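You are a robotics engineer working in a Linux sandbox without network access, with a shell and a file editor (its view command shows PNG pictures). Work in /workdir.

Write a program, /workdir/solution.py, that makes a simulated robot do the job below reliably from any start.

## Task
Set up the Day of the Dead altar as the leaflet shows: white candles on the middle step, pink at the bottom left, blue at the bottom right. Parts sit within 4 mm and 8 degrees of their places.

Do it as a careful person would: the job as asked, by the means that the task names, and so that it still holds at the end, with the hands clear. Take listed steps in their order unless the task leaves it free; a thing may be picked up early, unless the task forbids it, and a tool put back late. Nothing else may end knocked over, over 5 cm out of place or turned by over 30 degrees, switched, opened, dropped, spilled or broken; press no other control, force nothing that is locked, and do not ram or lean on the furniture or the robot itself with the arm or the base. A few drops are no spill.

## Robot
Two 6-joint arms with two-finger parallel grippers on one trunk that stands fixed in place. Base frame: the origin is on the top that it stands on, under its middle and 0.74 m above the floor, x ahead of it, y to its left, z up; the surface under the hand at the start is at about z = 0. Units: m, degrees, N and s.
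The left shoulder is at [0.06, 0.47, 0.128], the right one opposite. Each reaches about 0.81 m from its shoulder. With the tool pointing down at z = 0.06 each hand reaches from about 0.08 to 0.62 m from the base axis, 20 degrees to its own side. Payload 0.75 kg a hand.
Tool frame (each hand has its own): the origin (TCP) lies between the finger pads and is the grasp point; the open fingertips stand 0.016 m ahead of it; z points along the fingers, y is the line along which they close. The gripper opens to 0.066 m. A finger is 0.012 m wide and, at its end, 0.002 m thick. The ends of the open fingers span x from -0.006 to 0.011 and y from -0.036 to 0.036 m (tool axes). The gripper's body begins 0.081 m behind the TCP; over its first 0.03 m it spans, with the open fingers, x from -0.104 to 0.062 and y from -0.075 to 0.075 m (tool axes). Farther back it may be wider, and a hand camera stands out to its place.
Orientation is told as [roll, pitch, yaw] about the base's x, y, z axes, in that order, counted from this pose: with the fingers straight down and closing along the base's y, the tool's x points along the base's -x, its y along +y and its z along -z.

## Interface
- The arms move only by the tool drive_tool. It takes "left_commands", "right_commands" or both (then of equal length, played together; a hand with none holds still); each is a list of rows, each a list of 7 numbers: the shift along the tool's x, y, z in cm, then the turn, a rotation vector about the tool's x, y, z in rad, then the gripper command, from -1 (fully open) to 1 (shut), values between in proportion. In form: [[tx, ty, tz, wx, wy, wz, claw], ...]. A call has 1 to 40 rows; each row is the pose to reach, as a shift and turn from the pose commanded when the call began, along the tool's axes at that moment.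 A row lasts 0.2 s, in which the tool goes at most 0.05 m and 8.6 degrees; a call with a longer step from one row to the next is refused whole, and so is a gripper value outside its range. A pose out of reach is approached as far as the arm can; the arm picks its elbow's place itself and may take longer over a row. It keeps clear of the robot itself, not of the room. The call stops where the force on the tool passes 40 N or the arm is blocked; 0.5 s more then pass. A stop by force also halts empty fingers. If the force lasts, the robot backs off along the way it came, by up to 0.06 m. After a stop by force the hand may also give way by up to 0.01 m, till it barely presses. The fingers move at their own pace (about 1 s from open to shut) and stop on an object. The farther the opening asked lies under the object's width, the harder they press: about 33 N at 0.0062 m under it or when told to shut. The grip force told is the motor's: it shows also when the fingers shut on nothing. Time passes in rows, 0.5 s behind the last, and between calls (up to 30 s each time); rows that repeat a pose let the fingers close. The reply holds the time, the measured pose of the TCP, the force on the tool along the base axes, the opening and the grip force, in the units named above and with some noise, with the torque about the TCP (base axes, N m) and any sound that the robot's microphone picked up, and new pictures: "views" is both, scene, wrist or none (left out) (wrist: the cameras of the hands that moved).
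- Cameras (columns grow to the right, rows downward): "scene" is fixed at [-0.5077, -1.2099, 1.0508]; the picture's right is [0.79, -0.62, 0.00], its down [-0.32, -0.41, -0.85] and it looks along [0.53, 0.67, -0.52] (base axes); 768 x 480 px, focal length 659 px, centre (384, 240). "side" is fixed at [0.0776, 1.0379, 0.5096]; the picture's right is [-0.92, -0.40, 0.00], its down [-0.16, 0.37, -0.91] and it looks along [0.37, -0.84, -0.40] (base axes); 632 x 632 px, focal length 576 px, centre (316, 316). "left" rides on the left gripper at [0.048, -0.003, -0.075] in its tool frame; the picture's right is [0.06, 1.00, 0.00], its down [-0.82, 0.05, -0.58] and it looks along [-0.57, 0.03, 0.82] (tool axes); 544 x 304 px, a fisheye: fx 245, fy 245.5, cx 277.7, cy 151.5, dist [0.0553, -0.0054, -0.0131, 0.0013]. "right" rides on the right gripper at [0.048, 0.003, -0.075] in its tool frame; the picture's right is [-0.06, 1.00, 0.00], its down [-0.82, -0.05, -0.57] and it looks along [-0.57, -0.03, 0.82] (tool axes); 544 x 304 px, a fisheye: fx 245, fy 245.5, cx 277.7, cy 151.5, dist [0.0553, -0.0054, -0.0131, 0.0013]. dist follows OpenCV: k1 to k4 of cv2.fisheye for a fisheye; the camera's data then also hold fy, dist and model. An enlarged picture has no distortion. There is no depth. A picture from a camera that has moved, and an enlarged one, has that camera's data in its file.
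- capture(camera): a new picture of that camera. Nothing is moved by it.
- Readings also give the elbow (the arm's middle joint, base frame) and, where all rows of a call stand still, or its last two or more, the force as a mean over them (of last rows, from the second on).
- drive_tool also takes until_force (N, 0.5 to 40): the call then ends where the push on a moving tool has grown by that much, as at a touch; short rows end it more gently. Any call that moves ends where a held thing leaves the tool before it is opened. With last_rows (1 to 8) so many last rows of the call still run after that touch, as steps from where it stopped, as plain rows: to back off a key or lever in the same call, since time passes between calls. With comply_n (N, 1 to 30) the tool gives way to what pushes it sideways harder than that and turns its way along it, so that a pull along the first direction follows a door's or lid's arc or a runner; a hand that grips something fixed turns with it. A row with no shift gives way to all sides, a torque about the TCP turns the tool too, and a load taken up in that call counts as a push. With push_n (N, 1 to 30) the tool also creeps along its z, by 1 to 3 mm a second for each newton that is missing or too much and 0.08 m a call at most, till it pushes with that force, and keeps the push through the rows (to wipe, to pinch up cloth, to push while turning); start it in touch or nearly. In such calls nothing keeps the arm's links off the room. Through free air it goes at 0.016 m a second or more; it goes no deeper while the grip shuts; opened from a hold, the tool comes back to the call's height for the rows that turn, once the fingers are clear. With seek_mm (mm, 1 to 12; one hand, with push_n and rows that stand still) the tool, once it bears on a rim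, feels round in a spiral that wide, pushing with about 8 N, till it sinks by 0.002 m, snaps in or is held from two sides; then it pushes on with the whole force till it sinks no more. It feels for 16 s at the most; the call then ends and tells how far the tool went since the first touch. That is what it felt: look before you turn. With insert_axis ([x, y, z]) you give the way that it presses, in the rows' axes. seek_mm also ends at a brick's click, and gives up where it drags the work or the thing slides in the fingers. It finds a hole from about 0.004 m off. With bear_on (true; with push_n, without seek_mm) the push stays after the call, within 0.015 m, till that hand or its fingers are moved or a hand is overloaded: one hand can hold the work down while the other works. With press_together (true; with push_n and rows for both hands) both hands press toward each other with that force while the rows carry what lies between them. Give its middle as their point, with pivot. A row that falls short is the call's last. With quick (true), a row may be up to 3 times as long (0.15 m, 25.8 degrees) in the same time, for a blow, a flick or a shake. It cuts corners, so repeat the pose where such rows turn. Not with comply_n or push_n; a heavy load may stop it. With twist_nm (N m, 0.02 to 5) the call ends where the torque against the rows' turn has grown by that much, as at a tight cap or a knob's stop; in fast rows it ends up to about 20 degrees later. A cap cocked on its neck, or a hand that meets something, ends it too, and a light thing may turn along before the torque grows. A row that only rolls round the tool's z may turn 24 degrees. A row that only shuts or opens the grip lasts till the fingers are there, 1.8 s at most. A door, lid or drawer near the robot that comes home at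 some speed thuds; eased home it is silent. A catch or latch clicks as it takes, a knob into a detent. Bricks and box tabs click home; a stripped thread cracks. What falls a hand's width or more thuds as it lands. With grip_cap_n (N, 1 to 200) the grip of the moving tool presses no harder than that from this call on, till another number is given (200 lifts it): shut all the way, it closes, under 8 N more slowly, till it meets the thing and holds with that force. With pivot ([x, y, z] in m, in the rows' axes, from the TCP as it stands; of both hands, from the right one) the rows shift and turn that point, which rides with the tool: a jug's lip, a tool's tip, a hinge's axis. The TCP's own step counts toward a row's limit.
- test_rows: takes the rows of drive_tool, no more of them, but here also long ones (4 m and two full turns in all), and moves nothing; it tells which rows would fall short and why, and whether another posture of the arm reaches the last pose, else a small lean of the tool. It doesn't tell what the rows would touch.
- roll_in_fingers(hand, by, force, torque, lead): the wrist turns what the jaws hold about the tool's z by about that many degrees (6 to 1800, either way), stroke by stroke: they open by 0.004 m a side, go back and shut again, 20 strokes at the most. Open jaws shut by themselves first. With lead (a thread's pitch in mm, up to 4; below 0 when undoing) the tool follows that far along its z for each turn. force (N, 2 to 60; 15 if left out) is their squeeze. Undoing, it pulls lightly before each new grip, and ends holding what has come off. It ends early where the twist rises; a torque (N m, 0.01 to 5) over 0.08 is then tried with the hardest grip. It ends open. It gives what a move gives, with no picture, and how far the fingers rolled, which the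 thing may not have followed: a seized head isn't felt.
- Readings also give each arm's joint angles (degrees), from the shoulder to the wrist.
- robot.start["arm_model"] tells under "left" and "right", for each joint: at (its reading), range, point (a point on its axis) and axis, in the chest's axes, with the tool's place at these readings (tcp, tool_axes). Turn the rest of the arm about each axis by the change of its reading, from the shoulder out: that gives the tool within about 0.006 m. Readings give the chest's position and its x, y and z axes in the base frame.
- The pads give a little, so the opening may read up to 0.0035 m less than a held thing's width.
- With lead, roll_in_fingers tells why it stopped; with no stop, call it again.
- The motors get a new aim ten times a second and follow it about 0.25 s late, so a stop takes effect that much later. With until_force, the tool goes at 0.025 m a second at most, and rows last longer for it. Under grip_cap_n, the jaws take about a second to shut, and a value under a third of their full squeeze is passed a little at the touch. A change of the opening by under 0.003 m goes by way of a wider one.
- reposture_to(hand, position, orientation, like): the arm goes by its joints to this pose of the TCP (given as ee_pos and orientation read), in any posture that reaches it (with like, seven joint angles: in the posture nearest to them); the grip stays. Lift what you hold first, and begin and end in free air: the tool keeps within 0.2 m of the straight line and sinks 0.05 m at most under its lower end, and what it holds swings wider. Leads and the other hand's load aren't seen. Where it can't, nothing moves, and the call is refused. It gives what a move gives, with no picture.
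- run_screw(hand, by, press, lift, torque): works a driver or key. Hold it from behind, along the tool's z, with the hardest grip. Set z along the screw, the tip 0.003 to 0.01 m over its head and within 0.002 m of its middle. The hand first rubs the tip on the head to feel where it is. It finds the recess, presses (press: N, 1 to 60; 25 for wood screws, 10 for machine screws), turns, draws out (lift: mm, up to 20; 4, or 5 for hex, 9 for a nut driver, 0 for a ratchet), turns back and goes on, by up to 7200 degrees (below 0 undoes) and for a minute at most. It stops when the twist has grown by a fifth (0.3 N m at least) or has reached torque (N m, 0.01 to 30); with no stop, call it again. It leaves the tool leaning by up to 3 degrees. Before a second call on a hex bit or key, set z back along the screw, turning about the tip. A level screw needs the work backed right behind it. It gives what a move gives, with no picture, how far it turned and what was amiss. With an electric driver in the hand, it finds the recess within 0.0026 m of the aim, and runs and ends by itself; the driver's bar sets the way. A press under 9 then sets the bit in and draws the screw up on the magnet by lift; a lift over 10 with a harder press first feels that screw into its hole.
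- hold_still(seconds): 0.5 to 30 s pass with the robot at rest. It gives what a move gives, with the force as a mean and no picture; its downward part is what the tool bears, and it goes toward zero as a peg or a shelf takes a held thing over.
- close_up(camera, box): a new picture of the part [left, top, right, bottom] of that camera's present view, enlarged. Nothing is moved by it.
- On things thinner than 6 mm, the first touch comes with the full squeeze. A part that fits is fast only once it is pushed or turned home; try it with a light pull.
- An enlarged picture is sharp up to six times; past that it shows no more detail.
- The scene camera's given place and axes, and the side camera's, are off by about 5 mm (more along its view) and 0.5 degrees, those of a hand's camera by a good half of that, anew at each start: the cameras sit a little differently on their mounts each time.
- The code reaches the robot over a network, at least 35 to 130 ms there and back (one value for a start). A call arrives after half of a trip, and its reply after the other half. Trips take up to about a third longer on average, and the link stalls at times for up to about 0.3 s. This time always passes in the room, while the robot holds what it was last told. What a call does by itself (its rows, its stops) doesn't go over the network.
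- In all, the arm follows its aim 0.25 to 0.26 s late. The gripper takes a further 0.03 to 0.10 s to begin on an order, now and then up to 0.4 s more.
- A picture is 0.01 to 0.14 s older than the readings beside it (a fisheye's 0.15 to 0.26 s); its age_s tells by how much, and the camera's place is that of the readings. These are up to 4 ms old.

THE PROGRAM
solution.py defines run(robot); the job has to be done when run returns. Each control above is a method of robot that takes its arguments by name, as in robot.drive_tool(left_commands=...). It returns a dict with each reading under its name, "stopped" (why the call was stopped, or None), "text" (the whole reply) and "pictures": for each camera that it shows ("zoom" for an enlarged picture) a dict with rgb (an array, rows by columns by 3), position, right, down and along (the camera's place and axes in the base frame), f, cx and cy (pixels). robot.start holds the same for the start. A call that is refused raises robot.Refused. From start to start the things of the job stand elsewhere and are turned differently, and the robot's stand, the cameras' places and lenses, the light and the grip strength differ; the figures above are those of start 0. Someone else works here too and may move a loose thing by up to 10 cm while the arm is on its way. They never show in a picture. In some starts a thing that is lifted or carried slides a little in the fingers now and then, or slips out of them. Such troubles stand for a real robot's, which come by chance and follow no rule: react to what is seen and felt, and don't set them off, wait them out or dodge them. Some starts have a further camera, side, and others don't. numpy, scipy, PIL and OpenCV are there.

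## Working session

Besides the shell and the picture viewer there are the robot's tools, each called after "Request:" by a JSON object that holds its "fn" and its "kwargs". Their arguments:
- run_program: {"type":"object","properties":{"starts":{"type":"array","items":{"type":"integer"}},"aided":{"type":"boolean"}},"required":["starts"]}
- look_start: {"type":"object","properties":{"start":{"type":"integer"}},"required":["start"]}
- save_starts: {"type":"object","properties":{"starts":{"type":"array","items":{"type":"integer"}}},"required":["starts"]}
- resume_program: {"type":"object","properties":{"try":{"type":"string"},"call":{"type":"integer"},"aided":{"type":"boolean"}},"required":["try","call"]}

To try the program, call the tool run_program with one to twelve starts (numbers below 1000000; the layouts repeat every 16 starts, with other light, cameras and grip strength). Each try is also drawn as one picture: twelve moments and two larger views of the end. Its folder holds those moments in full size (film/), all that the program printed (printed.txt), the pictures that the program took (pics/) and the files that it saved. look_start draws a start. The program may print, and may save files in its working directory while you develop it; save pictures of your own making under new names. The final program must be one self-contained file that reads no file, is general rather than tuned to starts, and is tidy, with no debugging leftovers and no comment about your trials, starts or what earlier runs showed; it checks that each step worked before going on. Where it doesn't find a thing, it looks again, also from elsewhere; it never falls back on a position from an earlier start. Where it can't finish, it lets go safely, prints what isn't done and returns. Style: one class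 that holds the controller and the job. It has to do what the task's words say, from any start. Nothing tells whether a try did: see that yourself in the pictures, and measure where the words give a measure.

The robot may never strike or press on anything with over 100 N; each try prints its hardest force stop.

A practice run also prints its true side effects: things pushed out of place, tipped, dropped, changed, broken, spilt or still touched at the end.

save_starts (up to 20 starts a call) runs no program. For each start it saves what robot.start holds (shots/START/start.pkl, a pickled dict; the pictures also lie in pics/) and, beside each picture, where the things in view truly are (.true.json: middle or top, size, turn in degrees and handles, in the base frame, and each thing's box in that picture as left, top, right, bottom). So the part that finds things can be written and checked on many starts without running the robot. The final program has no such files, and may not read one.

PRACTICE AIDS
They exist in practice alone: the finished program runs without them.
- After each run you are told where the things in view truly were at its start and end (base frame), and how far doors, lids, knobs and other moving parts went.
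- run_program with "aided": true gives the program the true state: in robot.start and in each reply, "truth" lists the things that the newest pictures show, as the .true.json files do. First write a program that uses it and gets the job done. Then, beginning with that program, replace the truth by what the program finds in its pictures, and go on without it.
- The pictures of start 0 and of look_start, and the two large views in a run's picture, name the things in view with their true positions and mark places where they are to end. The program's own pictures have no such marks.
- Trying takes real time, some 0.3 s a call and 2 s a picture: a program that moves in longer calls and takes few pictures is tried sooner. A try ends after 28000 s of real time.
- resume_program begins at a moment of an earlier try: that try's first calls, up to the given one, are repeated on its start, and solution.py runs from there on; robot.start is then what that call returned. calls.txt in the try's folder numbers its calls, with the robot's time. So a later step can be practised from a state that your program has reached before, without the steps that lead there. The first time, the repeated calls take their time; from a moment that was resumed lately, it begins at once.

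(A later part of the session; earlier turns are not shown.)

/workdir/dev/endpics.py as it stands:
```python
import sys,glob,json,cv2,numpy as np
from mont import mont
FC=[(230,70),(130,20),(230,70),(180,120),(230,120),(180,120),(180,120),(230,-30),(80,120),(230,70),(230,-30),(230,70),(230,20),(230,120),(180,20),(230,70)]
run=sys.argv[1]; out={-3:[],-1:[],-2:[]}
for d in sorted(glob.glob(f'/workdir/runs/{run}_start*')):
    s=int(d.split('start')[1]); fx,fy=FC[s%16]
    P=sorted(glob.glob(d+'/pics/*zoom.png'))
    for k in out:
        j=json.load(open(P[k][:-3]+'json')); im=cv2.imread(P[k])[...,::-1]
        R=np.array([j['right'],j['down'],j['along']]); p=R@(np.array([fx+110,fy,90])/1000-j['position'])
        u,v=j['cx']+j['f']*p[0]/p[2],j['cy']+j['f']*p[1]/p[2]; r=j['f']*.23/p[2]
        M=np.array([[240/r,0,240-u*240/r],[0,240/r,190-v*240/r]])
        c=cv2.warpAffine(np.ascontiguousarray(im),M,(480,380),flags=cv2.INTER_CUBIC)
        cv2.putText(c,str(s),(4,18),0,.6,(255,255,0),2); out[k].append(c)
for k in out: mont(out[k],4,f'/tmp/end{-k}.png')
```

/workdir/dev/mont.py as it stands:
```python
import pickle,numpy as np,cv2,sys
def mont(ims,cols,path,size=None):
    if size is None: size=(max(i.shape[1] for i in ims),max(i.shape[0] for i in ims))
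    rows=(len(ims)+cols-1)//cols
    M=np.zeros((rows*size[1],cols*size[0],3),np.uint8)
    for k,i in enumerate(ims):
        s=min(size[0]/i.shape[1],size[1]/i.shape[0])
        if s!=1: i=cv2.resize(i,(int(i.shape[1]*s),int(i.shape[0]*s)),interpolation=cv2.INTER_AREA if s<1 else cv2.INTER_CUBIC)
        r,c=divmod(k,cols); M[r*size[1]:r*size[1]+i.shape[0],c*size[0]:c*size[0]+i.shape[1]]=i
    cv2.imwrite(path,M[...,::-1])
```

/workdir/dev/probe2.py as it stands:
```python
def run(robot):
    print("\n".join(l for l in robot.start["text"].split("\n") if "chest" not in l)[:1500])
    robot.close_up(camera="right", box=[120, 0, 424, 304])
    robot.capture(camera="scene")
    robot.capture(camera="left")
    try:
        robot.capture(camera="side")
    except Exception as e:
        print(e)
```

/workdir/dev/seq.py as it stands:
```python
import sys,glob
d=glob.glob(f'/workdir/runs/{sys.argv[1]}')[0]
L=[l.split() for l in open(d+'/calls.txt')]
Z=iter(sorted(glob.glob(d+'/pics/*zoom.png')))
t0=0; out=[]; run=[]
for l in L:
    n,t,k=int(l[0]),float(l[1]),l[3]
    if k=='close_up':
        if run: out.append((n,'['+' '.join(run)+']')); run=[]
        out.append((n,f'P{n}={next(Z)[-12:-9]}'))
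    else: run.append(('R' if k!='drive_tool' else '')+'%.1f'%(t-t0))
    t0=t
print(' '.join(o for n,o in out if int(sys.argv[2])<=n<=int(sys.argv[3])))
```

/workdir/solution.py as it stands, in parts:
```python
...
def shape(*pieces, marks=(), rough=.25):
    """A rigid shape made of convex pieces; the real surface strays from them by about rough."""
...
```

Request:
{"fn": "run_program", "kwargs": {"starts": [476,477,478,479,480,481,482,483,484,485,487,500]}}

```text
start 476: the program ran to its end; ended at 1366 s after 522 calls; force stops 0; side effects: none; picture: runs/052_start476/film.png
truly, at the start (base frame, m): wooden cross middle [0.465, -0.287, 0.084], turned -92.0 degrees; clay candlestick middle [0.307, 0.251, 0.022], turned 31.0 degrees; altar candle middle [0.392, -0.209, 0.052], turned -92.0 degrees; clay candlestick middle [0.102, 0.18, 0.022], turned -102.0 degrees; altar candle middle [0.389, -0.309, 0.052], turned -92.0 degrees; clay candlestick middle [0.204, 0.054, 0.022], turned 174.0 degrees; altar candle middle [0.388, -0.359, 0.052], turned -92.0 degrees; clay candlestick middle [0.224, 0.326, 0.022], turned -29.0 degrees; altar candle middle [0.391, -0.259, 0.052], turned -92.0 degrees; bud vase middle [0.252, 0.405, 0.029], turned 98.0 degrees; paper marigold middle [0.586, -0.321, 0.014], turned -147.0 degrees; bud vase middle [0.435, 0.255, 0.029], turned 165.0 degrees; paper marigold middle [0.611, -0.192, 0.014], turned 107.0 degrees; cane arch middle [0.51, 0.367, 0.117], turned -92.0 degrees; vine ring middle [0.604, -0.037, 0.008], turned 145.0 degrees; gourd bowl middle [0.412, -0.525, 0.021], turned 124.0 degrees
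truly, at the end (base frame, m): wooden cross middle [0.46, 0.02, 0.136], turned 89.0 degrees; clay candlestick middle [0.374, 0.114, 0.081], turned 3.0 degrees; altar candle middle [0.374, 0.113, 0.127], turned 6.0 degrees; clay candlestick middle [0.281, 0.155, 0.049], turned -88.0 degrees; altar candle middle [0.375, -0.074, 0.127], turned -116.0 degrees; clay candlestick middle [0.375, -0.075, 0.081], turned -148.0 degrees; altar candle middle [0.281, 0.155, 0.095], turned -134.0 degrees; clay candlestick middle [0.28, -0.116, 0.049], turned -169.0 degrees; altar candle middle [0.28, -0.115, 0.095], turned -60.0 degrees; bud vase middle [0.451, 0.09, 0.12], turned -127.0 degrees; paper marigold middle [0.451, 0.09, 0.157], turned 112.0 degrees; bud vase middle [0.453, -0.051, 0.12], turned -135.0 degrees; paper marigold middle [0.452, -0.05, 0.157], turned 128.0 degrees; cane arch middle [0.49, 0.02, 0.169], turned -90.0 degrees; vine ring middle [0.375, 0.02, 0.067], turned 9.0 degrees; gourd bowl middle [0.375, 0.02, 0.088], turned -130.0 degrees
Setback: things have been moved
Setback: things have been moved
Setback: the ring does not go in
The altar is set up.

start 477: the program ran to its end; ended at 1360 s after 507 calls; force stops 0; side effects: none; picture: runs/052_start477/film.png
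truly, at the start (base frame, m): wooden cross middle [0.408, -0.155, 0.084], turned -78.0 degrees; clay candlestick middle [0.209, 0.077, 0.022], turned 18.0 degrees; altar candle middle [0.319, -0.098, 0.052], turned -78.0 degrees; clay candlestick middle [0.194, 0.334, 0.022], turned 38.0 degrees; altar candle middle [0.34, -0.196, 0.052], turned -78.0 degrees; clay candlestick middle [0.566, 0.143, 0.022], turned 45.0 degrees; altar candle middle [0.351, -0.245, 0.052], turned -78.0 degrees; clay candlestick middle [0.399, 0.355, 0.022], turned 152.0 degrees; altar candle middle [0.329, -0.147, 0.052], turned -78.0 degrees; bud vase middle [0.182, 0.559, 0.029], turned 18.0 degrees; paper marigold middle [0.513, -0.167, 0.014], turned -4.0 degrees; bud vase middle [0.334, 0.479, 0.029], turned -40.0 degrees; paper marigold middle [0.618, -0.063, 0.014], turned -112.0 degrees; cane arch middle [0.526, 0.47, 0.117], turned -90.0 degrees; vine ring middle [0.232, 0.424, 0.008], turned 86.0 degrees; gourd bowl middle [0.119, -0.038, 0.021], turned -85.0 degrees
truly, at the end (base frame, m): wooden cross middle [0.46, 0.12, 0.136], turned 88.0 degrees; clay candlestick middle [0.374, 0.025, 0.081], turned 5.0 degrees; altar candle middle [0.376, 0.215, 0.127], turned -60.0 degrees; clay candlestick middle [0.281, 0.255, 0.049], turned 34.0 degrees; altar candle middle [0.374, 0.025, 0.127], turned -108.0 degrees; clay candlestick middle [0.281, -0.014, 0.049], turned 75.0 degrees; altar candle middle [0.281, 0.255, 0.095], turned -131.0 degrees; clay candlestick middle [0.375, 0.214, 0.081], turned 92.0 degrees; altar candle middle [0.281, -0.014, 0.095], turned -70.0 degrees; bud vase middle [0.453, 0.19, 0.12], turned -179.0 degrees; paper marigold middle [0.453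, 0.19, 0.157], turned 1.0 degrees; bud vase middle [0.452, 0.05, 0.12], turned 80.0 degrees; paper marigold middle [0.452, 0.05, 0.157], turned 124.0 degrees; cane arch middle [0.49, 0.12, 0.169], turned -90.0 degrees; vine ring middle [0.375, 0.121, 0.067], turned -3.0 degrees; gourd bowl middle [0.375, 0.121, 0.088], turned -71.0 degrees
Setback: things have been moved
Setback: things have been moved
The altar is set up.

start 478: the program ran to its end; ended at 1255 s after 503 calls; force stops 0; side effects: none; picture: runs/052_start478/film.png
truly, at the start (base frame, m): wooden cross middle [0.439, -0.284, 0.084], turned -81.0 degrees; clay candlestick middle [0.311, 0.514, 0.022], turned 106.0 degrees; altar candle middle [0.354, -0.221, 0.052], turned -81.0 degrees; clay candlestick middle [0.073, 0.265, 0.022], turned -140.0 degrees; altar candle middle [0.369, -0.32, 0.052], turned -81.0 degrees; clay candlestick middle [0.257, 0.314, 0.022], turned 115.0 degrees; altar candle middle [0.377, -0.369, 0.052], turned -81.0 degrees; clay candlestick middle [0.134, 0.17, 0.022], turned 86.0 degrees; altar candle middle [0.362, -0.271, 0.052], turned -81.0 degrees; bud vase middle [0.238, 0.409, 0.029], turned 51.0 degrees; paper marigold middle [0.041, -0.129, 0.014], turned 84.0 degrees; bud vase middle [0.143, 0.236, 0.029], turned -2.0 degrees; paper marigold middle [0.57, -0.142, 0.014], turned 171.0 degrees; cane arch middle [0.471, 0.39, 0.117], turned -88.0 degrees; vine ring middle [0.547, -0.025, 0.008], turned 102.0 degrees; gourd bowl middle [0.243, -0.398, 0.021], turned -107.0 degrees
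truly, at the end (base frame, m): wooden cross middle [0.41, 0.02, 0.136], turned -90.0 degrees; clay candlestick middle [0.326, -0.075, 0.081], turned -44.0 degrees; altar candle middle [0.325, 0.116, 0.127], turned 27.0 degrees; clay candlestick middle [0.231, -0.115, 0.049], turned 103.0 degrees; altar candle middle [0.326, -0.075, 0.127], turned -102.0 degrees; clay candlestick middle [0.23, 0.155, 0.049], turned 102.0 degrees; altar candle middle [0.23, 0.155, 0.095], turned 15.0 degrees; clay candlestick middle [0.325, 0.115, 0.081], turned 87.0 degrees; altar candle middle [0.23, -0.114, 0.095], turned -49.0 degrees; bud vase middle [0.402, 0.089, 0.12], turned -171.0 degrees; paper marigold middle [0.402, 0.089, 0.157], turned 99.0 degrees; bud vase middle [0.402, -0.051, 0.12], turned -59.0 degrees; paper marigold middle [0.402, -0.05, 0.157], turned 159.0 degrees; cane arch middle [0.44, 0.02, 0.169], turned -90.0 degrees; vine ring middle [0.324, 0.021, 0.067], turned 0.0 degrees; gourd bowl middle [0.324, 0.02, 0.088], turned 36.0 degrees
Setback: the arch does not go in
Setback: things have been moved
The altar is set up.

start 479: the program ran to its end; ended at 1109 s after 444 calls; force stops 0; side effects: none; picture: runs/052_start479/film.png
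truly, at the start (base frame, m): wooden cross middle [0.526, -0.232, 0.084], turned -87.0 degrees; clay candlestick middle [0.409, 0.416, 0.022], turned 25.0 degrees; altar candle middle [0.447, -0.161, 0.052], turned -87.0 degrees; clay candlestick middle [0.438, 0.569, 0.022], turned 87.0 degrees; altar candle middle [0.453, -0.261, 0.052], turned -87.0 degrees; clay candlestick middle [0.611, 0.077, 0.022], turned 91.0 degrees; altar candle middle [0.456, -0.311, 0.052], turned -87.0 degrees; clay candlestick middle [0.32, 0.337, 0.022], turned -67.0 degrees; altar candle middle [0.45, -0.211, 0.052], turned -87.0 degrees; bud vase middle [0.45, 0.497, 0.029], turned 16.0 degrees; paper marigold middle [0.314, -0.142, 0.013], turned 115.0 degrees; bud vase middle [0.175, 0.343, 0.029], turned -67.0 degrees; paper marigold middle [0.114, -0.091, 0.014], turned 70.0 degrees; cane arch middle [0.515, 0.405, 0.117], turned -90.0 degrees; vine ring middle [0.411, 0.302, 0.008], turned -69.0 degrees; gourd bowl middle [0.227, -0.357, 0.021], turned 9.0 degrees
truly, at the end (base frame, m): wooden cross middle [0.46, 0.07, 0.136], turned 90.0 degrees; clay candlestick middle [0.281, -0.065, 0.049], turned -20.0 degrees; altar candle middle [0.377, 0.166, 0.127], turned -15.0 degrees; clay candlestick middle [0.376, -0.025, 0.081], turned 102.0 degrees; altar candle middle [0.376, -0.024, 0.127], turned -110.0 degrees; clay candlestick middle [0.376, 0.166, 0.081], turned 1.0 degrees; altar candle middle [0.28, 0.205, 0.095], turned 30.0 degrees; clay candlestick middle [0.28, 0.205, 0.049], turned -84.0 degrees; altar candle middle [0.281, -0.065, 0.095], turned -53.0 degrees; bud vase middle [0.453, 0.0, 0.12], turned -31.0 degrees; paper marigold middle [0.455, 0.001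, 0.157], turned 94.0 degrees; bud vase middle [0.451, 0.139, 0.12], turned -179.0 degrees; paper marigold middle [0.452, 0.14, 0.157], turned 105.0 degrees; cane arch middle [0.49, 0.069, 0.169], turned -90.0 degrees; vine ring middle [0.375, 0.069, 0.067], turned 68.0 degrees; gourd bowl middle [0.375, 0.069, 0.088], turned 147.0 degrees
The altar is set up.

start 480: the program ran to its end; ended at 1190 s after 459 calls; force stops 0; side effects: none; picture: runs/052_start480/film.png
truly, at the start (base frame, m): wooden cross middle [0.46, -0.274, 0.084], turned -62.0 degrees; clay candlestick middle [0.356, 0.316, 0.022], turned 100.0 degrees; altar candle middle [0.359, -0.242, 0.052], turned -62.0 degrees; clay candlestick middle [0.117, 0.228, 0.022], turned 128.0 degrees; altar candle middle [0.405, -0.331, 0.052], turned -62.0 degrees; clay candlestick middle [0.297, 0.457, 0.022], turned -173.0 degrees; altar candle middle [0.429, -0.375, 0.052], turned -62.0 degrees; clay candlestick middle [0.199, 0.293, 0.022], turned 178.0 degrees; altar candle middle [0.382, -0.287, 0.052], turned -62.0 degrees; bud vase middle [0.293, 0.538, 0.029], turned 17.0 degrees; paper marigold middle [0.536, -0.383, 0.013], turned 163.0 degrees; bud vase middle [0.407, 0.502, 0.029], turned -172.0 degrees; paper marigold middle [0.666, -0.046, 0.014], turned 90.0 degrees; cane arch middle [0.507, 0.428, 0.117], turned -91.0 degrees; vine ring middle [0.6, 0.125, 0.008], turned 144.0 degrees; gourd bowl middle [0.212, -0.315, 0.021], turned 22.0 degrees
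truly, at the end (base frame, m): wooden cross middle [0.46, 0.07, 0.136], turned 89.0 degrees; clay candlestick middle [0.375, 0.164, 0.081], turned 57.0 degrees; altar candle middle [0.375, 0.164, 0.127], turned 44.0 degrees; clay candlestick middle [0.279, 0.203, 0.049], turned 159.0 degrees; altar candle middle [0.376, -0.025, 0.127], turned 46.0 degrees; clay candlestick middle [0.375, -0.026, 0.081], turned -24.0 degrees; altar candle middle [0.279, 0.204, 0.095], turned -107.0 degrees; clay candlestick middle [0.28, -0.065, 0.049], turned 161.0 degrees; altar candle middle [0.28, -0.065, 0.095], turned -36.0 degrees; bud vase middle [0.452, 0.14, 0.12], turned 106.0 degrees; paper marigold middle [0.452, -0.001, 0.157], turned 149.0 degrees; bud vase middle [0.452, 0.0, 0.12], turned -82.0 degrees; paper marigold middle [0.453, 0.139, 0.157], turned 75.0 degrees; cane arch middle [0.487, 0.07, 0.169], turned -90.0 degrees; vine ring middle [0.376, 0.069, 0.067], turned -159.0 degrees; gourd bowl middle [0.376, 0.068, 0.088], turned 126.0 degrees
The altar is set up.

start 481: the program ran to its end; ended at 1173 s after 458 calls; force stops 1, the hardest at 40 N; side effects: none; picture: runs/052_start481/film.png
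truly, at the start (base frame, m): wooden cross middle [0.377, -0.361, 0.084], turned -103.0 degrees; clay candlestick middle [0.108, 0.091, 0.022], turned 124.0 degrees; altar candle middle [0.32, -0.271, 0.052], turned -103.0 degrees; clay candlestick middle [0.22, 0.5, 0.022], turned -151.0 degrees; altar candle middle [0.298, -0.369, 0.052], turned -103.0 degrees; clay candlestick middle [0.193, 0.366, 0.022], turned 25.0 degrees; altar candle middle [0.287, -0.418, 0.052], turned -103.0 degrees; clay candlestick middle [0.131, 0.267, 0.022], turned -70.0 degrees; altar candle middle [0.309, -0.32, 0.052], turned -103.0 degrees; bud vase middle [0.041, 0.214, 0.029], turned -98.0 degrees; paper marigold middle [0.51, -0.081, 0.014], turned 84.0 degrees; bud vase middle [0.299, 0.456, 0.029], turned -33.0 degrees; paper marigold middle [0.197, -0.186, 0.027], turned 140.0 degrees; cane arch middle [0.412, 0.345, 0.117], turned -89.0 degrees; vine ring middle [0.309, 0.297, 0.008], turned 109.0 degrees; gourd bowl middle [0.179, -0.329, 0.021], turned 28.0 degrees
truly, at the end (base frame, m): wooden cross middle [0.36, 0.02, 0.136], turned -89.0 degrees; clay candlestick middle [0.275, -0.075, 0.081], turned -177.0 degrees; altar candle middle [0.276, 0.115, 0.127], turned -104.0 degrees; clay candlestick middle [0.181, -0.115, 0.049], turned -17.0 degrees; altar candle middle [0.275, -0.074, 0.127], turned -93.0 degrees; clay candlestick middle [0.18, 0.155, 0.049], turned -17.0 degrees; altar candle middle [0.18, 0.155, 0.095], turned 58.0 degrees; clay candlestick middle [0.276, 0.115, 0.081], turned -127.0 degrees; altar candle middle [0.18, -0.114, 0.095], turned -57.0 degrees; bud vase middle [0.352, -0.049, 0.12], turned 171.0 degrees; paper marigold middle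 [0.352, -0.05, 0.157], turned 81.0 degrees; bud vase middle [0.353, 0.089, 0.12], turned 72.0 degrees; paper marigold middle [0.352, 0.09, 0.157], turned -66.0 degrees; cane arch middle [0.39, 0.02, 0.169], turned -90.0 degrees; vine ring middle [0.275, 0.02, 0.067], turned 51.0 degrees; gourd bowl middle [0.274, 0.02, 0.088], turned 116.0 degrees
Setback: the left arm stopped: stopped in row 7 (left hand): the force on the tool passed its limit at 40 N (the readings are from after the stop); the commanded pose is now the measured one
The altar is set up.

start 482: the program ran to its end; ended at 1208 s after 446 calls; force stops 0; side effects: none; picture: runs/052_start482/film.png
truly, at the start (base frame, m): wooden cross middle [0.436, -0.225, 0.084], turned -96.0 degrees; clay candlestick middle [0.214, 0.283, 0.022], turned 3.0 degrees; altar candle middle [0.369, -0.142, 0.052], turned -96.0 degrees; clay candlestick middle [0.238, 0.353, 0.022], turned -23.0 degrees; altar candle middle [0.359, -0.242, 0.052], turned -96.0 degrees; clay candlestick middle [0.313, 0.321, 0.022], turned 145.0 degrees; altar candle middle [0.353, -0.292, 0.052], turned -96.0 degrees; clay candlestick middle [0.354, 0.577, 0.022], turned -152.0 degrees; altar candle middle [0.364, -0.192, 0.052], turned -96.0 degrees; bud vase middle [0.218, 0.536, 0.029], turned -39.0 degrees; paper marigold middle [0.681, -0.277, 0.014], turned 29.0 degrees; bud vase middle [0.349, 0.447, 0.029], turned -23.0 degrees; paper marigold middle [0.604, -0.12, 0.013], turned -16.0 degrees; cane arch middle [0.517, 0.442, 0.117], turned -92.0 degrees; vine ring middle [0.603, -0.001, 0.008], turned 13.0 degrees; gourd bowl middle [0.402, -0.479, 0.021], turned -24.0 degrees
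truly, at the end (base frame, m): wooden cross middle [0.46, 0.07, 0.136], turned 90.0 degrees; clay candlestick middle [0.279, 0.204, 0.049], turned 6.0 degrees; altar candle middle [0.375, 0.166, 0.127], turned -107.0 degrees; clay candlestick middle [0.28, -0.065, 0.049], turned -16.0 degrees; altar candle middle [0.374, -0.025, 0.127], turned -107.0 degrees; clay candlestick middle [0.374, -0.025, 0.081], turned -155.0 degrees; altar candle middle [0.28, 0.204, 0.095], turned 16.0 degrees; clay candlestick middle [0.375, 0.166, 0.081], turned 120.0 degrees; altar candle middle [0.28, -0.065, 0.095], turned -78.0 degrees; bud vase middle [0.453, 0.139, 0.12], turned 53.0 degrees; paper marigold middle [0.453, 0.139, 0.157], turned 75.0 degrees; bud vase middle [0.453, 0.0, 0.12], turned 109.0 degrees; paper marigold middle [0.452, 0.0, 0.157], turned 62.0 degrees; cane arch middle [0.49, 0.07, 0.169], turned -90.0 degrees; vine ring middle [0.375, 0.072, 0.067], turned -104.0 degrees; gourd bowl middle [0.375, 0.072, 0.088], turned 99.0 degrees
Setback: the fingers missed the candlestick
The altar is set up.

start 483: the program ran to its end; ended at 1291 s after 486 calls; force stops 0; side effects: none; picture: runs/052_start483/film.png
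truly, at the start (base frame, m): wooden cross middle [0.45, -0.184, 0.084], turned -87.0 degrees; clay candlestick middle [0.112, 0.04, 0.022], turned -152.0 degrees; altar candle middle [0.371, -0.112, 0.052], turned -87.0 degrees; clay candlestick middle [0.311, 0.436, 0.022], turned 54.0 degrees; altar candle middle [0.376, -0.212, 0.052], turned -87.0 degrees; clay candlestick middle [0.049, 0.172, 0.022], turned 107.0 degrees; altar candle middle [0.378, -0.262, 0.052], turned -87.0 degrees; clay candlestick middle [0.139, 0.58, 0.022], turned -44.0 degrees; altar candle middle [0.373, -0.162, 0.052], turned -87.0 degrees; bud vase middle [0.275, 0.33, 0.029], turned 118.0 degrees; paper marigold middle [0.177, -0.279, 0.014], turned -135.0 degrees; bud vase middle [0.489, 0.268, 0.029], turned 168.0 degrees; paper marigold middle [0.303, -0.351, 0.013], turned -115.0 degrees; cane arch middle [0.483, 0.451, 0.117], turned -94.0 degrees; vine ring middle [0.502, 0.17, 0.008], turned 165.0 degrees; gourd bowl middle [0.199, -0.133, 0.021], turned -88.0 degrees
truly, at the end (base frame, m): wooden cross middle [0.41, 0.12, 0.136], turned 89.0 degrees; clay candlestick middle [0.325, 0.216, 0.081], turned -136.0 degrees; altar candle middle [0.325, 0.216, 0.127], turned -88.0 degrees; clay candlestick middle [0.23, 0.255, 0.049], turned 9.0 degrees; altar candle middle [0.325, 0.024, 0.127], turned -101.0 degrees; clay candlestick middle [0.325, 0.024, 0.081], turned -178.0 degrees; altar candle middle [0.23, 0.255, 0.095], turned -141.0 degrees; clay candlestick middle [0.23, -0.016, 0.049], turned 92.0 degrees; altar candle middle [0.23, -0.015, 0.095], turned -62.0 degrees; bud vase middle [0.402, 0.189, 0.12], turned -121.0 degrees; paper marigold middle [0.402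, 0.051, 0.157], turned 90.0 degrees; bud vase middle [0.402, 0.05, 0.12], turned -71.0 degrees; paper marigold middle [0.402, 0.19, 0.157], turned 97.0 degrees; cane arch middle [0.44, 0.12, 0.169], turned -90.0 degrees; vine ring middle [0.324, 0.12, 0.067], turned 136.0 degrees; gourd bowl middle [0.324, 0.12, 0.088], turned 15.0 degrees
Setback: the fingers missed the vase
Setback: the fingers missed the bowl
The altar is set up.

start 484: the program ran to its end; ended at 1210 s after 479 calls; force stops 0; side effects: none; picture: runs/052_start484/film.png
truly, at the start (base frame, m): wooden cross middle [0.495, -0.205, 0.084], turned -90.0 degrees; clay candlestick middle [0.205, 0.113, 0.022], turned 24.0 degrees; altar candle middle [0.42, -0.129, 0.052], turned -89.0 degrees; clay candlestick middle [0.323, 0.311, 0.022], turned 143.0 degrees; altar candle middle [0.42, -0.23, 0.052], turned -90.0 degrees; clay candlestick middle [0.4, 0.477, 0.022], turned -180.0 degrees; altar candle middle [0.42, -0.28, 0.052], turned -90.0 degrees; clay candlestick middle [0.422, 0.613, 0.022], turned -80.0 degrees; altar candle middle [0.42, -0.18, 0.052], turned -90.0 degrees; bud vase middle [0.292, 0.506, 0.029], turned 89.0 degrees; paper marigold middle [0.446, -0.094, 0.032], turned -150.0 degrees; bud vase middle [0.189, 0.266, 0.029], turned -115.0 degrees; paper marigold middle [0.489, -0.397, 0.014], turned 54.0 degrees; cane arch middle [0.516, 0.443, 0.117], turned -94.0 degrees; vine ring middle [0.326, 0.605, 0.008], turned -35.0 degrees; gourd bowl middle [0.311, -0.339, 0.021], turned -114.0 degrees
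truly, at the end (base frame, m): wooden cross middle [0.46, 0.12, 0.136], turned 90.0 degrees; clay candlestick middle [0.28, 0.255, 0.049], turned 7.0 degrees; altar candle middle [0.376, 0.215, 0.127], turned -103.0 degrees; clay candlestick middle [0.281, -0.015, 0.049], turned 155.0 degrees; altar candle middle [0.376, 0.025, 0.127], turned -104.0 degrees; clay candlestick middle [0.377, 0.025, 0.081], turned 150.0 degrees; altar candle middle [0.28, 0.255, 0.095], turned -136.0 degrees; clay candlestick middle [0.376, 0.215, 0.081], turned -170.0 degrees; altar candle middle [0.281, -0.015, 0.095], turned -74.0 degrees; bud vase middle [0.452, 0.19, 0.12], turned -166.0 degrees; paper marigold middle [0.452, 0.19, 0.157], turned -46.0 degrees; bud vase middle [0.452, 0.05, 0.12], turned -132.0 degrees; paper marigold middle [0.454, 0.049, 0.157], turned 106.0 degrees; cane arch middle [0.49, 0.12, 0.169], turned -90.0 degrees; vine ring middle [0.375, 0.121, 0.067], turned 41.0 degrees; gourd bowl middle [0.375, 0.121, 0.088], turned 2.0 degrees
The altar is set up.

start 485: the program ran to its end; ended at 1209 s after 464 calls; force stops 0; side effects: none; picture: runs/052_start485/film.png
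truly, at the start (base frame, m): wooden cross middle [0.575, -0.126, 0.084], turned -96.0 degrees; clay candlestick middle [0.385, 0.576, 0.022], turned 71.0 degrees; altar candle middle [0.507, -0.044, 0.052], turned -96.0 degrees; clay candlestick middle [0.384, 0.43, 0.022], turned 96.0 degrees; altar candle middle [0.497, -0.144, 0.052], turned -96.0 degrees; clay candlestick middle [0.5, 0.275, 0.022], turned 90.0 degrees; altar candle middle [0.492, -0.193, 0.052], turned -96.0 degrees; clay candlestick middle [0.165, 0.363, 0.022], turned -25.0 degrees; altar candle middle [0.502, -0.094, 0.052], turned -96.0 degrees; bud vase middle [0.399, 0.339, 0.029], turned -29.0 degrees; paper marigold middle [0.189, -0.248, 0.014], turned 142.0 degrees; bud vase middle [0.21, 0.524, 0.029], turned 176.0 degrees; paper marigold middle [0.203, -0.127, 0.014], turned 88.0 degrees; cane arch middle [0.482, 0.473, 0.117], turned -87.0 degrees; vine ring middle [0.134, 0.26, 0.008], turned 178.0 degrees; gourd bowl middle [0.31, -0.367, 0.021], turned 169.0 degrees
truly, at the end (base frame, m): wooden cross middle [0.41, 0.12, 0.136], turned -91.0 degrees; clay candlestick middle [0.324, 0.025, 0.081], turned 14.0 degrees; altar candle middle [0.324, 0.025, 0.127], turned -120.0 degrees; clay candlestick middle [0.231, 0.254, 0.049], turned 64.0 degrees; altar candle middle [0.327, 0.215, 0.127], turned -22.0 degrees; clay candlestick middle [0.327, 0.215, 0.081], turned -30.0 degrees; altar candle middle [0.231, 0.255, 0.095], turned 4.0 degrees; clay candlestick middle [0.229, -0.015, 0.049], turned -147.0 degrees; altar candle middle [0.229, -0.015, 0.095], turned -58.0 degrees; bud vase middle [0.403, 0.05, 0.12], turned 79.0 degrees; paper marigold middle [0.402, 0.05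, 0.157], turned 99.0 degrees; bud vase middle [0.402, 0.19, 0.12], turned -78.0 degrees; paper marigold middle [0.401, 0.191, 0.157], turned 109.0 degrees; cane arch middle [0.438, 0.12, 0.169], turned -90.0 degrees; vine ring middle [0.325, 0.12, 0.067], turned 149.0 degrees; gourd bowl middle [0.325, 0.12, 0.088], turned -75.0 degrees
Setback: the fingers missed the candlestick
The altar is set up.

start 487: the program ran to its end; ended at 1241 s after 476 calls; force stops 0; side effects: none; picture: runs/052_start487/film.png
truly, at the start (base frame, m): wooden cross middle [0.552, -0.365, 0.084], turned -86.0 degrees; clay candlestick middle [0.146, 0.252, 0.022], turned 54.0 degrees; altar candle middle [0.472, -0.295, 0.052], turned -86.0 degrees; clay candlestick middle [0.148, 0.35, 0.022], turned -149.0 degrees; altar candle middle [0.479, -0.395, 0.052], turned -86.0 degrees; clay candlestick middle [0.276, 0.181, 0.022], turned 69.0 degrees; altar candle middle [0.482, -0.445, 0.052], turned -86.0 degrees; clay candlestick middle [0.406, 0.473, 0.022], turned -127.0 degrees; altar candle middle [0.476, -0.345, 0.052], turned -86.0 degrees; bud vase middle [0.062, 0.244, 0.029], turned 23.0 degrees; paper marigold middle [0.562, -0.196, 0.014], turned 176.0 degrees; bud vase middle [0.389, 0.191, 0.029], turned 52.0 degrees; paper marigold middle [0.364, -0.379, 0.014], turned 149.0 degrees; cane arch middle [0.523, 0.322, 0.117], turned -97.0 degrees; vine ring middle [0.641, -0.077, 0.008], turned 155.0 degrees; gourd bowl middle [0.251, -0.347, 0.021], turned -50.0 degrees
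truly, at the end (base frame, m): wooden cross middle [0.46, -0.03, 0.136], turned -89.0 degrees; clay candlestick middle [0.375, -0.125, 0.081], turned 163.0 degrees; altar candle middle [0.375, 0.066, 0.127], turned -5.0 degrees; clay candlestick middle [0.28, -0.166, 0.049], turned -45.0 degrees; altar candle middle [0.376, -0.125, 0.127], turned -105.0 degrees; clay candlestick middle [0.375, 0.066, 0.081], turned 71.0 degrees; altar candle middle [0.281, 0.105, 0.095], turned 31.0 degrees; clay candlestick middle [0.281, 0.105, 0.049], turned 171.0 degrees; altar candle middle [0.28, -0.165, 0.095], turned -43.0 degrees; bud vase middle [0.453, 0.041, 0.12], turned -97.0 degrees; paper marigold middle [0.452, -0.1, 0.157], turned 131.0 degrees; bud vase middle [0.453, -0.101, 0.12], turned 159.0 degrees; paper marigold middle [0.453, 0.042, 0.157], turned 99.0 degrees; cane arch middle [0.49, -0.03, 0.169], turned -90.0 degrees; vine ring middle [0.374, -0.031, 0.067], turned -11.0 degrees; gourd bowl middle [0.374, -0.031, 0.088], turned 40.0 degrees
Setback: things have been moved
Setback: things have been moved
The altar is set up.

start 500: the program ran to its end; ended at 1358 s after 509 calls; force stops 0; side effects: none; picture: runs/052_start500/film.png
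truly, at the start (base frame, m): wooden cross middle [0.495, -0.205, 0.084], turned -90.0 degrees; clay candlestick middle [0.205, 0.113, 0.022], turned 23.0 degrees; altar candle middle [0.42, -0.129, 0.052], turned -90.0 degrees; clay candlestick middle [0.323, 0.311, 0.022], turned 143.0 degrees; altar candle middle [0.42, -0.23, 0.052], turned -90.0 degrees; clay candlestick middle [0.401, 0.477, 0.022], turned -180.0 degrees; altar candle middle [0.42, -0.28, 0.052], turned -90.0 degrees; clay candlestick middle [0.423, 0.613, 0.022], turned -80.0 degrees; altar candle middle [0.42, -0.18, 0.052], turned -90.0 degrees; bud vase middle [0.292, 0.506, 0.029], turned 89.0 degrees; paper marigold middle [0.446, -0.094, 0.032], turned -150.0 degrees; bud vase middle [0.189, 0.266, 0.029], turned -115.0 degrees; paper marigold middle [0.489, -0.397, 0.014], turned 54.0 degrees; cane arch middle [0.516, 0.443, 0.117], turned -94.0 degrees; vine ring middle [0.326, 0.605, 0.008], turned -36.0 degrees; gourd bowl middle [0.311, -0.339, 0.021], turned -114.0 degrees
truly, at the end (base frame, m): wooden cross middle [0.46, 0.12, 0.136], turned 90.0 degrees; clay candlestick middle [0.281, 0.255, 0.049], turned 7.0 degrees; altar candle middle [0.376, 0.215, 0.127], turned -105.0 degrees; clay candlestick middle [0.281, -0.015, 0.049], turned 158.0 degrees; altar candle middle [0.376, 0.023, 0.127], turned -103.0 degrees; clay candlestick middle [0.376, 0.023, 0.081], turned 138.0 degrees; altar candle middle [0.281, 0.256, 0.095], turned -136.0 degrees; clay candlestick middle [0.376, 0.215, 0.081], turned -170.0 degrees; altar candle middle [0.281, -0.015, 0.095], turned -64.0 degrees; bud vase middle [0.452, 0.189, 0.12], turned -168.0 degrees; paper marigold middle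 [0.452, 0.187, 0.157], turned -85.0 degrees; bud vase middle [0.453, 0.05, 0.12], turned -128.0 degrees; paper marigold middle [0.453, 0.048, 0.157], turned 97.0 degrees; cane arch middle [0.49, 0.12, 0.169], turned -90.0 degrees; vine ring middle [0.375, 0.122, 0.067], turned 57.0 degrees; gourd bowl middle [0.375, 0.122, 0.088], turned 11.0 degrees
Setback: the left arm stopped: the tamal slipped out
The altar is set up.
```

```bash
cd /workdir/dev; grep reposture ../runs/052_start481/calls.txt | tr '\n' ';'; n=$(grep reposture ../runs/052_start481/calls.txt | sed -n 5p | cut -d' ' -f1); python - 052_start481 $((n-25)) $((n+25)) < seq.py; python - 052 < endxy.py; python - 052 < endpics.py; python - 052_start478 60 200 < seq.py
```

```text
1 0.8 s reposture_to;3 3.9 s reposture_to;6 9.8 s reposture_to;8 13.4 s reposture_to;205 522.7 s reposture_to;208 533.2 s reposture_to;210 540.8 s reposture_to;448 1141.4 s reposture_to;450 1148.1 s reposture_to;[2.4 3.6] P180=214 P181=215 [14.5 2.2 3.6] P185=220 [3.6 2.0 4.1 9.7 1.2] P191=227 P192=228 [5.3 2.8 1.0 0.9 1.0 1.0 1.9 2.0 3.6] P202=238 P203=239 [3.4 R0.8 8.6 1.2 R0.7 6.8 R0.8 5.2] P212=249 [4.8] P214=251 [4.9 3.9] P217=255 [3.8 14.4] P220=258 [5.9] P222=260 [4.7] P224=262 [4.5] P226=265 [3.4] P228=267 [2.7] P230=269
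476 tamal 3.1 mm (from plate 2.5) -0.9 deg | plate 1.8 | [2.7 1.5] [0.2 1.7] bowl at [374.8  20.1]
477 tamal 4.1 mm (from plate 2.0) -2.3 deg | plate 2.1 | [4. 1.] [2.1 0.3] bowl at [375.2 120.6]
478 tamal 4.1 mm (from plate 2.9) 0.1 deg | plate 1.2 | [4.1 0.3] [1.2 0.3] bowl at [323.9  21.2]
479 tamal 1.9 mm (from plate 0.7) -1.6 deg | plate 1.3 | [1.5 1.2] [0.8 1. ] bowl at [375.5  69.7]
480 tamal 2.3 mm (from plate 1.1) 0.5 deg | plate 1.6 | [1.6 1.7] [0.4 1.5] bowl at [375.6  68.8]
481 tamal 1.1 mm (from plate 1.4) -2.6 deg | plate 0.8 | [ 1.1 -0. ] [ 0.  -0.8] bowl at [274.9  20.4]
482 tamal 1.9 mm (from plate 1.4) -1.8 deg | plate 0.5 | [1.7 0.8] [0.5 0. ] bowl at [375.8  72.1]
483 tamal 2.9 mm (from plate 2.0) -1.8 deg | plate 1.5 | [2.5 1.4] [0.5 1.4] bowl at [324.5 119.7]
484 tamal 2.0 mm (from plate 2.1) -1.4 deg | plate 0.2 | [1.7 1. ] [-0.  -0.2] bowl at [374.8 121.7]
485 tamal 1.5 mm (from plate 1.0) -0.9 deg | plate 1.0 | [0.8 1.3] [1.  0.2] bowl at [325.3 120.6]
487 tamal 1.5 mm (from plate 1.3) 0.6 deg | plate 1.6 | [1.4 0.7] [ 1.5 -0.6] bowl at [374.8 -30.7]
500 tamal 2.1 mm (from plate 0.4) 0.5 deg | plate 1.8 | [1.5 1.5] [1.1 1.4] bowl at [375.6 122.3]
[6.0 34.6 5.1] P63=082 [3.9 2.0 4.1 5.6] P68=088 P69=089 [3.5 1.0 1.0 1.0 1.0 1.0 1.0 1.0 2.0 3.0] P80=102 P81=103 [3.3 1.0 1.0 1.0 1.0 1.0 1.0 2.0 3.0] P91=114 P92=115 [2.7 1.0 1.1 1.0 1.0 1.0 1.0 1.0 1.0 1.0 2.0 3.0] P105=130 P106=131 [2.7 1.0 1.0 1.0 1.0 1.0 1.0 2.0 3.0 5.1 R0.8 7.0] P119=145 [6.2] P121=148 [6.3 4.9] P124=151 [4.9 3.9 1.9] P128=156 P129=157 [3.2 1.0 1.0 1.0 1.0 1.1 1.0 2.0 3.4] P139=168 P140=169 [2.9 3.6] P143=172 P144=173 [6.1 5.5] P147=177 [3.7 2.0 4.0 4.7 6.0 5.3] P154=185 P155=186 [3.1 2.0 2.0 3.6 3.2 3.4 8.1] P163=195 P164=196 [2.9 1.0 1.0 1.0 2.0 3.0] P171=204 P172=205 [2.1 3.6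] P175=208 P176=209 [6.3 10.1 1.0] P180=214 [3.6 2.0 4.1 9.4 3.0] P186=221 P187=222 [3.2 2.0 2.0 3.7] P192=227 P193=228 [11.1 2.4 3.7] P197=233
```

```bash
cd /workdir; cp dev/probe2.py solution.py; sed -i 's/close_up(camera="right"/close_up(camera="left"/; s/capture(camera="left")/capture(camera="right")/' solution.py; for r in 031 032 033 037 039 040 041; do d=$(ls -d runs/${r}_*); echo $d $(wc -l < $d/solution.py) $(tail -1 $d/printed.txt | cut -c1-100); done
```

```text
runs/031_start102 1903 real 48 cpu 5
runs/032_start96 1906 real 116 cpu 6
runs/033_start104 1906 real 123 cpu 7
runs/037_start104 1916 real 37 cpu 2
runs/039_start348 1903 real 1153 cpu 180
runs/040_start348 1927 real 122 cpu 86
runs/041_start348 1928 real 162 cpu 75
```

Request:
{"fn": "resume_program", "kwargs": {"try": "052_start481", "call": 204}}

```text
start 481: the program ran to its end; ended at 522 s after 4 calls; force stops 1, the hardest at 40 N; side effects: none; picture: runs/053_start481/film.png
truly, at the start (base frame, m): wooden cross middle [0.377, -0.361, 0.084], turned -103.0 degrees; clay candlestick middle [0.108, 0.091, 0.022], turned 124.0 degrees; altar candle middle [0.32, -0.271, 0.052], turned -103.0 degrees; clay candlestick middle [0.22, 0.5, 0.022], turned -151.0 degrees; altar candle middle [0.298, -0.369, 0.052], turned -103.0 degrees; clay candlestick middle [0.193, 0.366, 0.022], turned 25.0 degrees; altar candle middle [0.287, -0.418, 0.052], turned -103.0 degrees; clay candlestick middle [0.131, 0.267, 0.022], turned -70.0 degrees; altar candle middle [0.309, -0.32, 0.052], turned -103.0 degrees; bud vase middle [0.041, 0.214, 0.029], turned -98.0 degrees; paper marigold middle [0.51, -0.081, 0.014], turned 84.0 degrees; bud vase middle [0.299, 0.456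, 0.029], turned -33.0 degrees; paper marigold middle [0.197, -0.186, 0.027], turned 140.0 degrees; cane arch middle [0.412, 0.345, 0.117], turned -89.0 degrees; vine ring middle [0.309, 0.297, 0.008], turned 109.0 degrees; gourd bowl middle [0.179, -0.329, 0.021], turned 28.0 degrees
truly, at the end (base frame, m): wooden cross middle [0.36, 0.02, 0.136], turned -89.0 degrees; clay candlestick middle [0.108, 0.091, 0.022], turned 124.0 degrees; altar candle middle [0.32, -0.271, 0.052], turned -103.0 degrees; clay candlestick middle [0.22, 0.5, 0.022], turned -151.0 degrees; altar candle middle [0.298, -0.369, 0.052], turned -103.0 degrees; clay candlestick middle [0.193, 0.366, 0.022], turned 25.0 degrees; altar candle middle [0.287, -0.418, 0.052], turned -103.0 degrees; clay candlestick middle [0.131, 0.267, 0.022], turned -70.0 degrees; altar candle middle [0.309, -0.32, 0.052], turned -103.0 degrees; bud vase middle [0.352, -0.049, 0.12], turned 171.0 degrees; paper marigold middle [0.352, -0.05, 0.157], turned 81.0 degrees; bud vase middle [0.353, 0.089, 0.12], turned 72.0 degrees; paper marigold middle [0.352, 0.09, 0.157], turned -66.0 degrees; cane arch middle [0.39, 0.02, 0.169], turned -90.0 degrees; vine ring middle [0.275, 0.02, 0.067], turned 51.0 degrees; gourd bowl middle [0.179, -0.329, 0.021], turned 28.0 degrees
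time: 521.9
left_ee_pos: [0.2689, 0.0165, 0.1443]
left_orientation: [-8.6, 13.4, -82.8]
left_wrist_force: [-2.3, 3.8, -2.4]
left_wrist_torque: [-0.13, -0.04, -0.03]
left_width: 0.0659
left_grasp_force: 0.0
left_joint angles: [63.8, 45.2, 0.0, 37.3, 4.1, 112.9, -17.0]
left_elbow: [0.1731, 0.2421, 0.297]
right_ee_pos: [0.3224, -0.1571, 0.2153]
right_orientation: [-63.6, 7.0, -171.1]
right_wrist_force: [0.0, -0.1, -0.4]
right_wrist_torque: [-0.08, -0.08, -0.11]
right_width: 0.0659
right_grasp_force: 0.1
right_joint angles: [25.7, -4.0, 0.0, 119.3, 72.5, 61.9, 156.0]
right_elbow: [0.0949, -0.4529, 0.4311]
left joints allow a turn about the tool's z of: [150.0, -190.0]
stops so far: 1, the hardest at 40 N
stopped in row 7 (left hand): the force on the tool passed its limit at 40 N (the readings are from after the stop); the commanded pose is now the measured one
```

```bash
cd /workdir; cp dev/final_v6.py solution.py; cd runs; ls 053*/pics; python - <<'E'
import cv2,numpy as np,glob
def f(im,h=470): return cv2.resize(im,None,fx=h/im.shape[0],fy=h/im.shape[0],interpolation=cv2.INTER_CUBIC)
a=np.hstack([f(cv2.imread(p)) for p in sorted(glob.glob('053*/pics/*.png')) if 'right' not in p])
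b=np.hstack([f(cv2.imread(p)) for p in glob.glob('053*/pics/*right.png')+['052_start481/pics/%d_zoom.png'%n for n in (238,239)]])
w=max(a.shape[1],b.shape[1]); cv2.imwrite('/tmp/s481.png',np.vstack([np.pad(x,((0,0),(0,w-x.shape[1]),(0,0))) for x in (a,b)]))
E
```

```text
242_zoom.json
242_zoom.png
243_scene.json
243_scene.png
244_right.json
244_right.png
245_side.json
245_side.png
```

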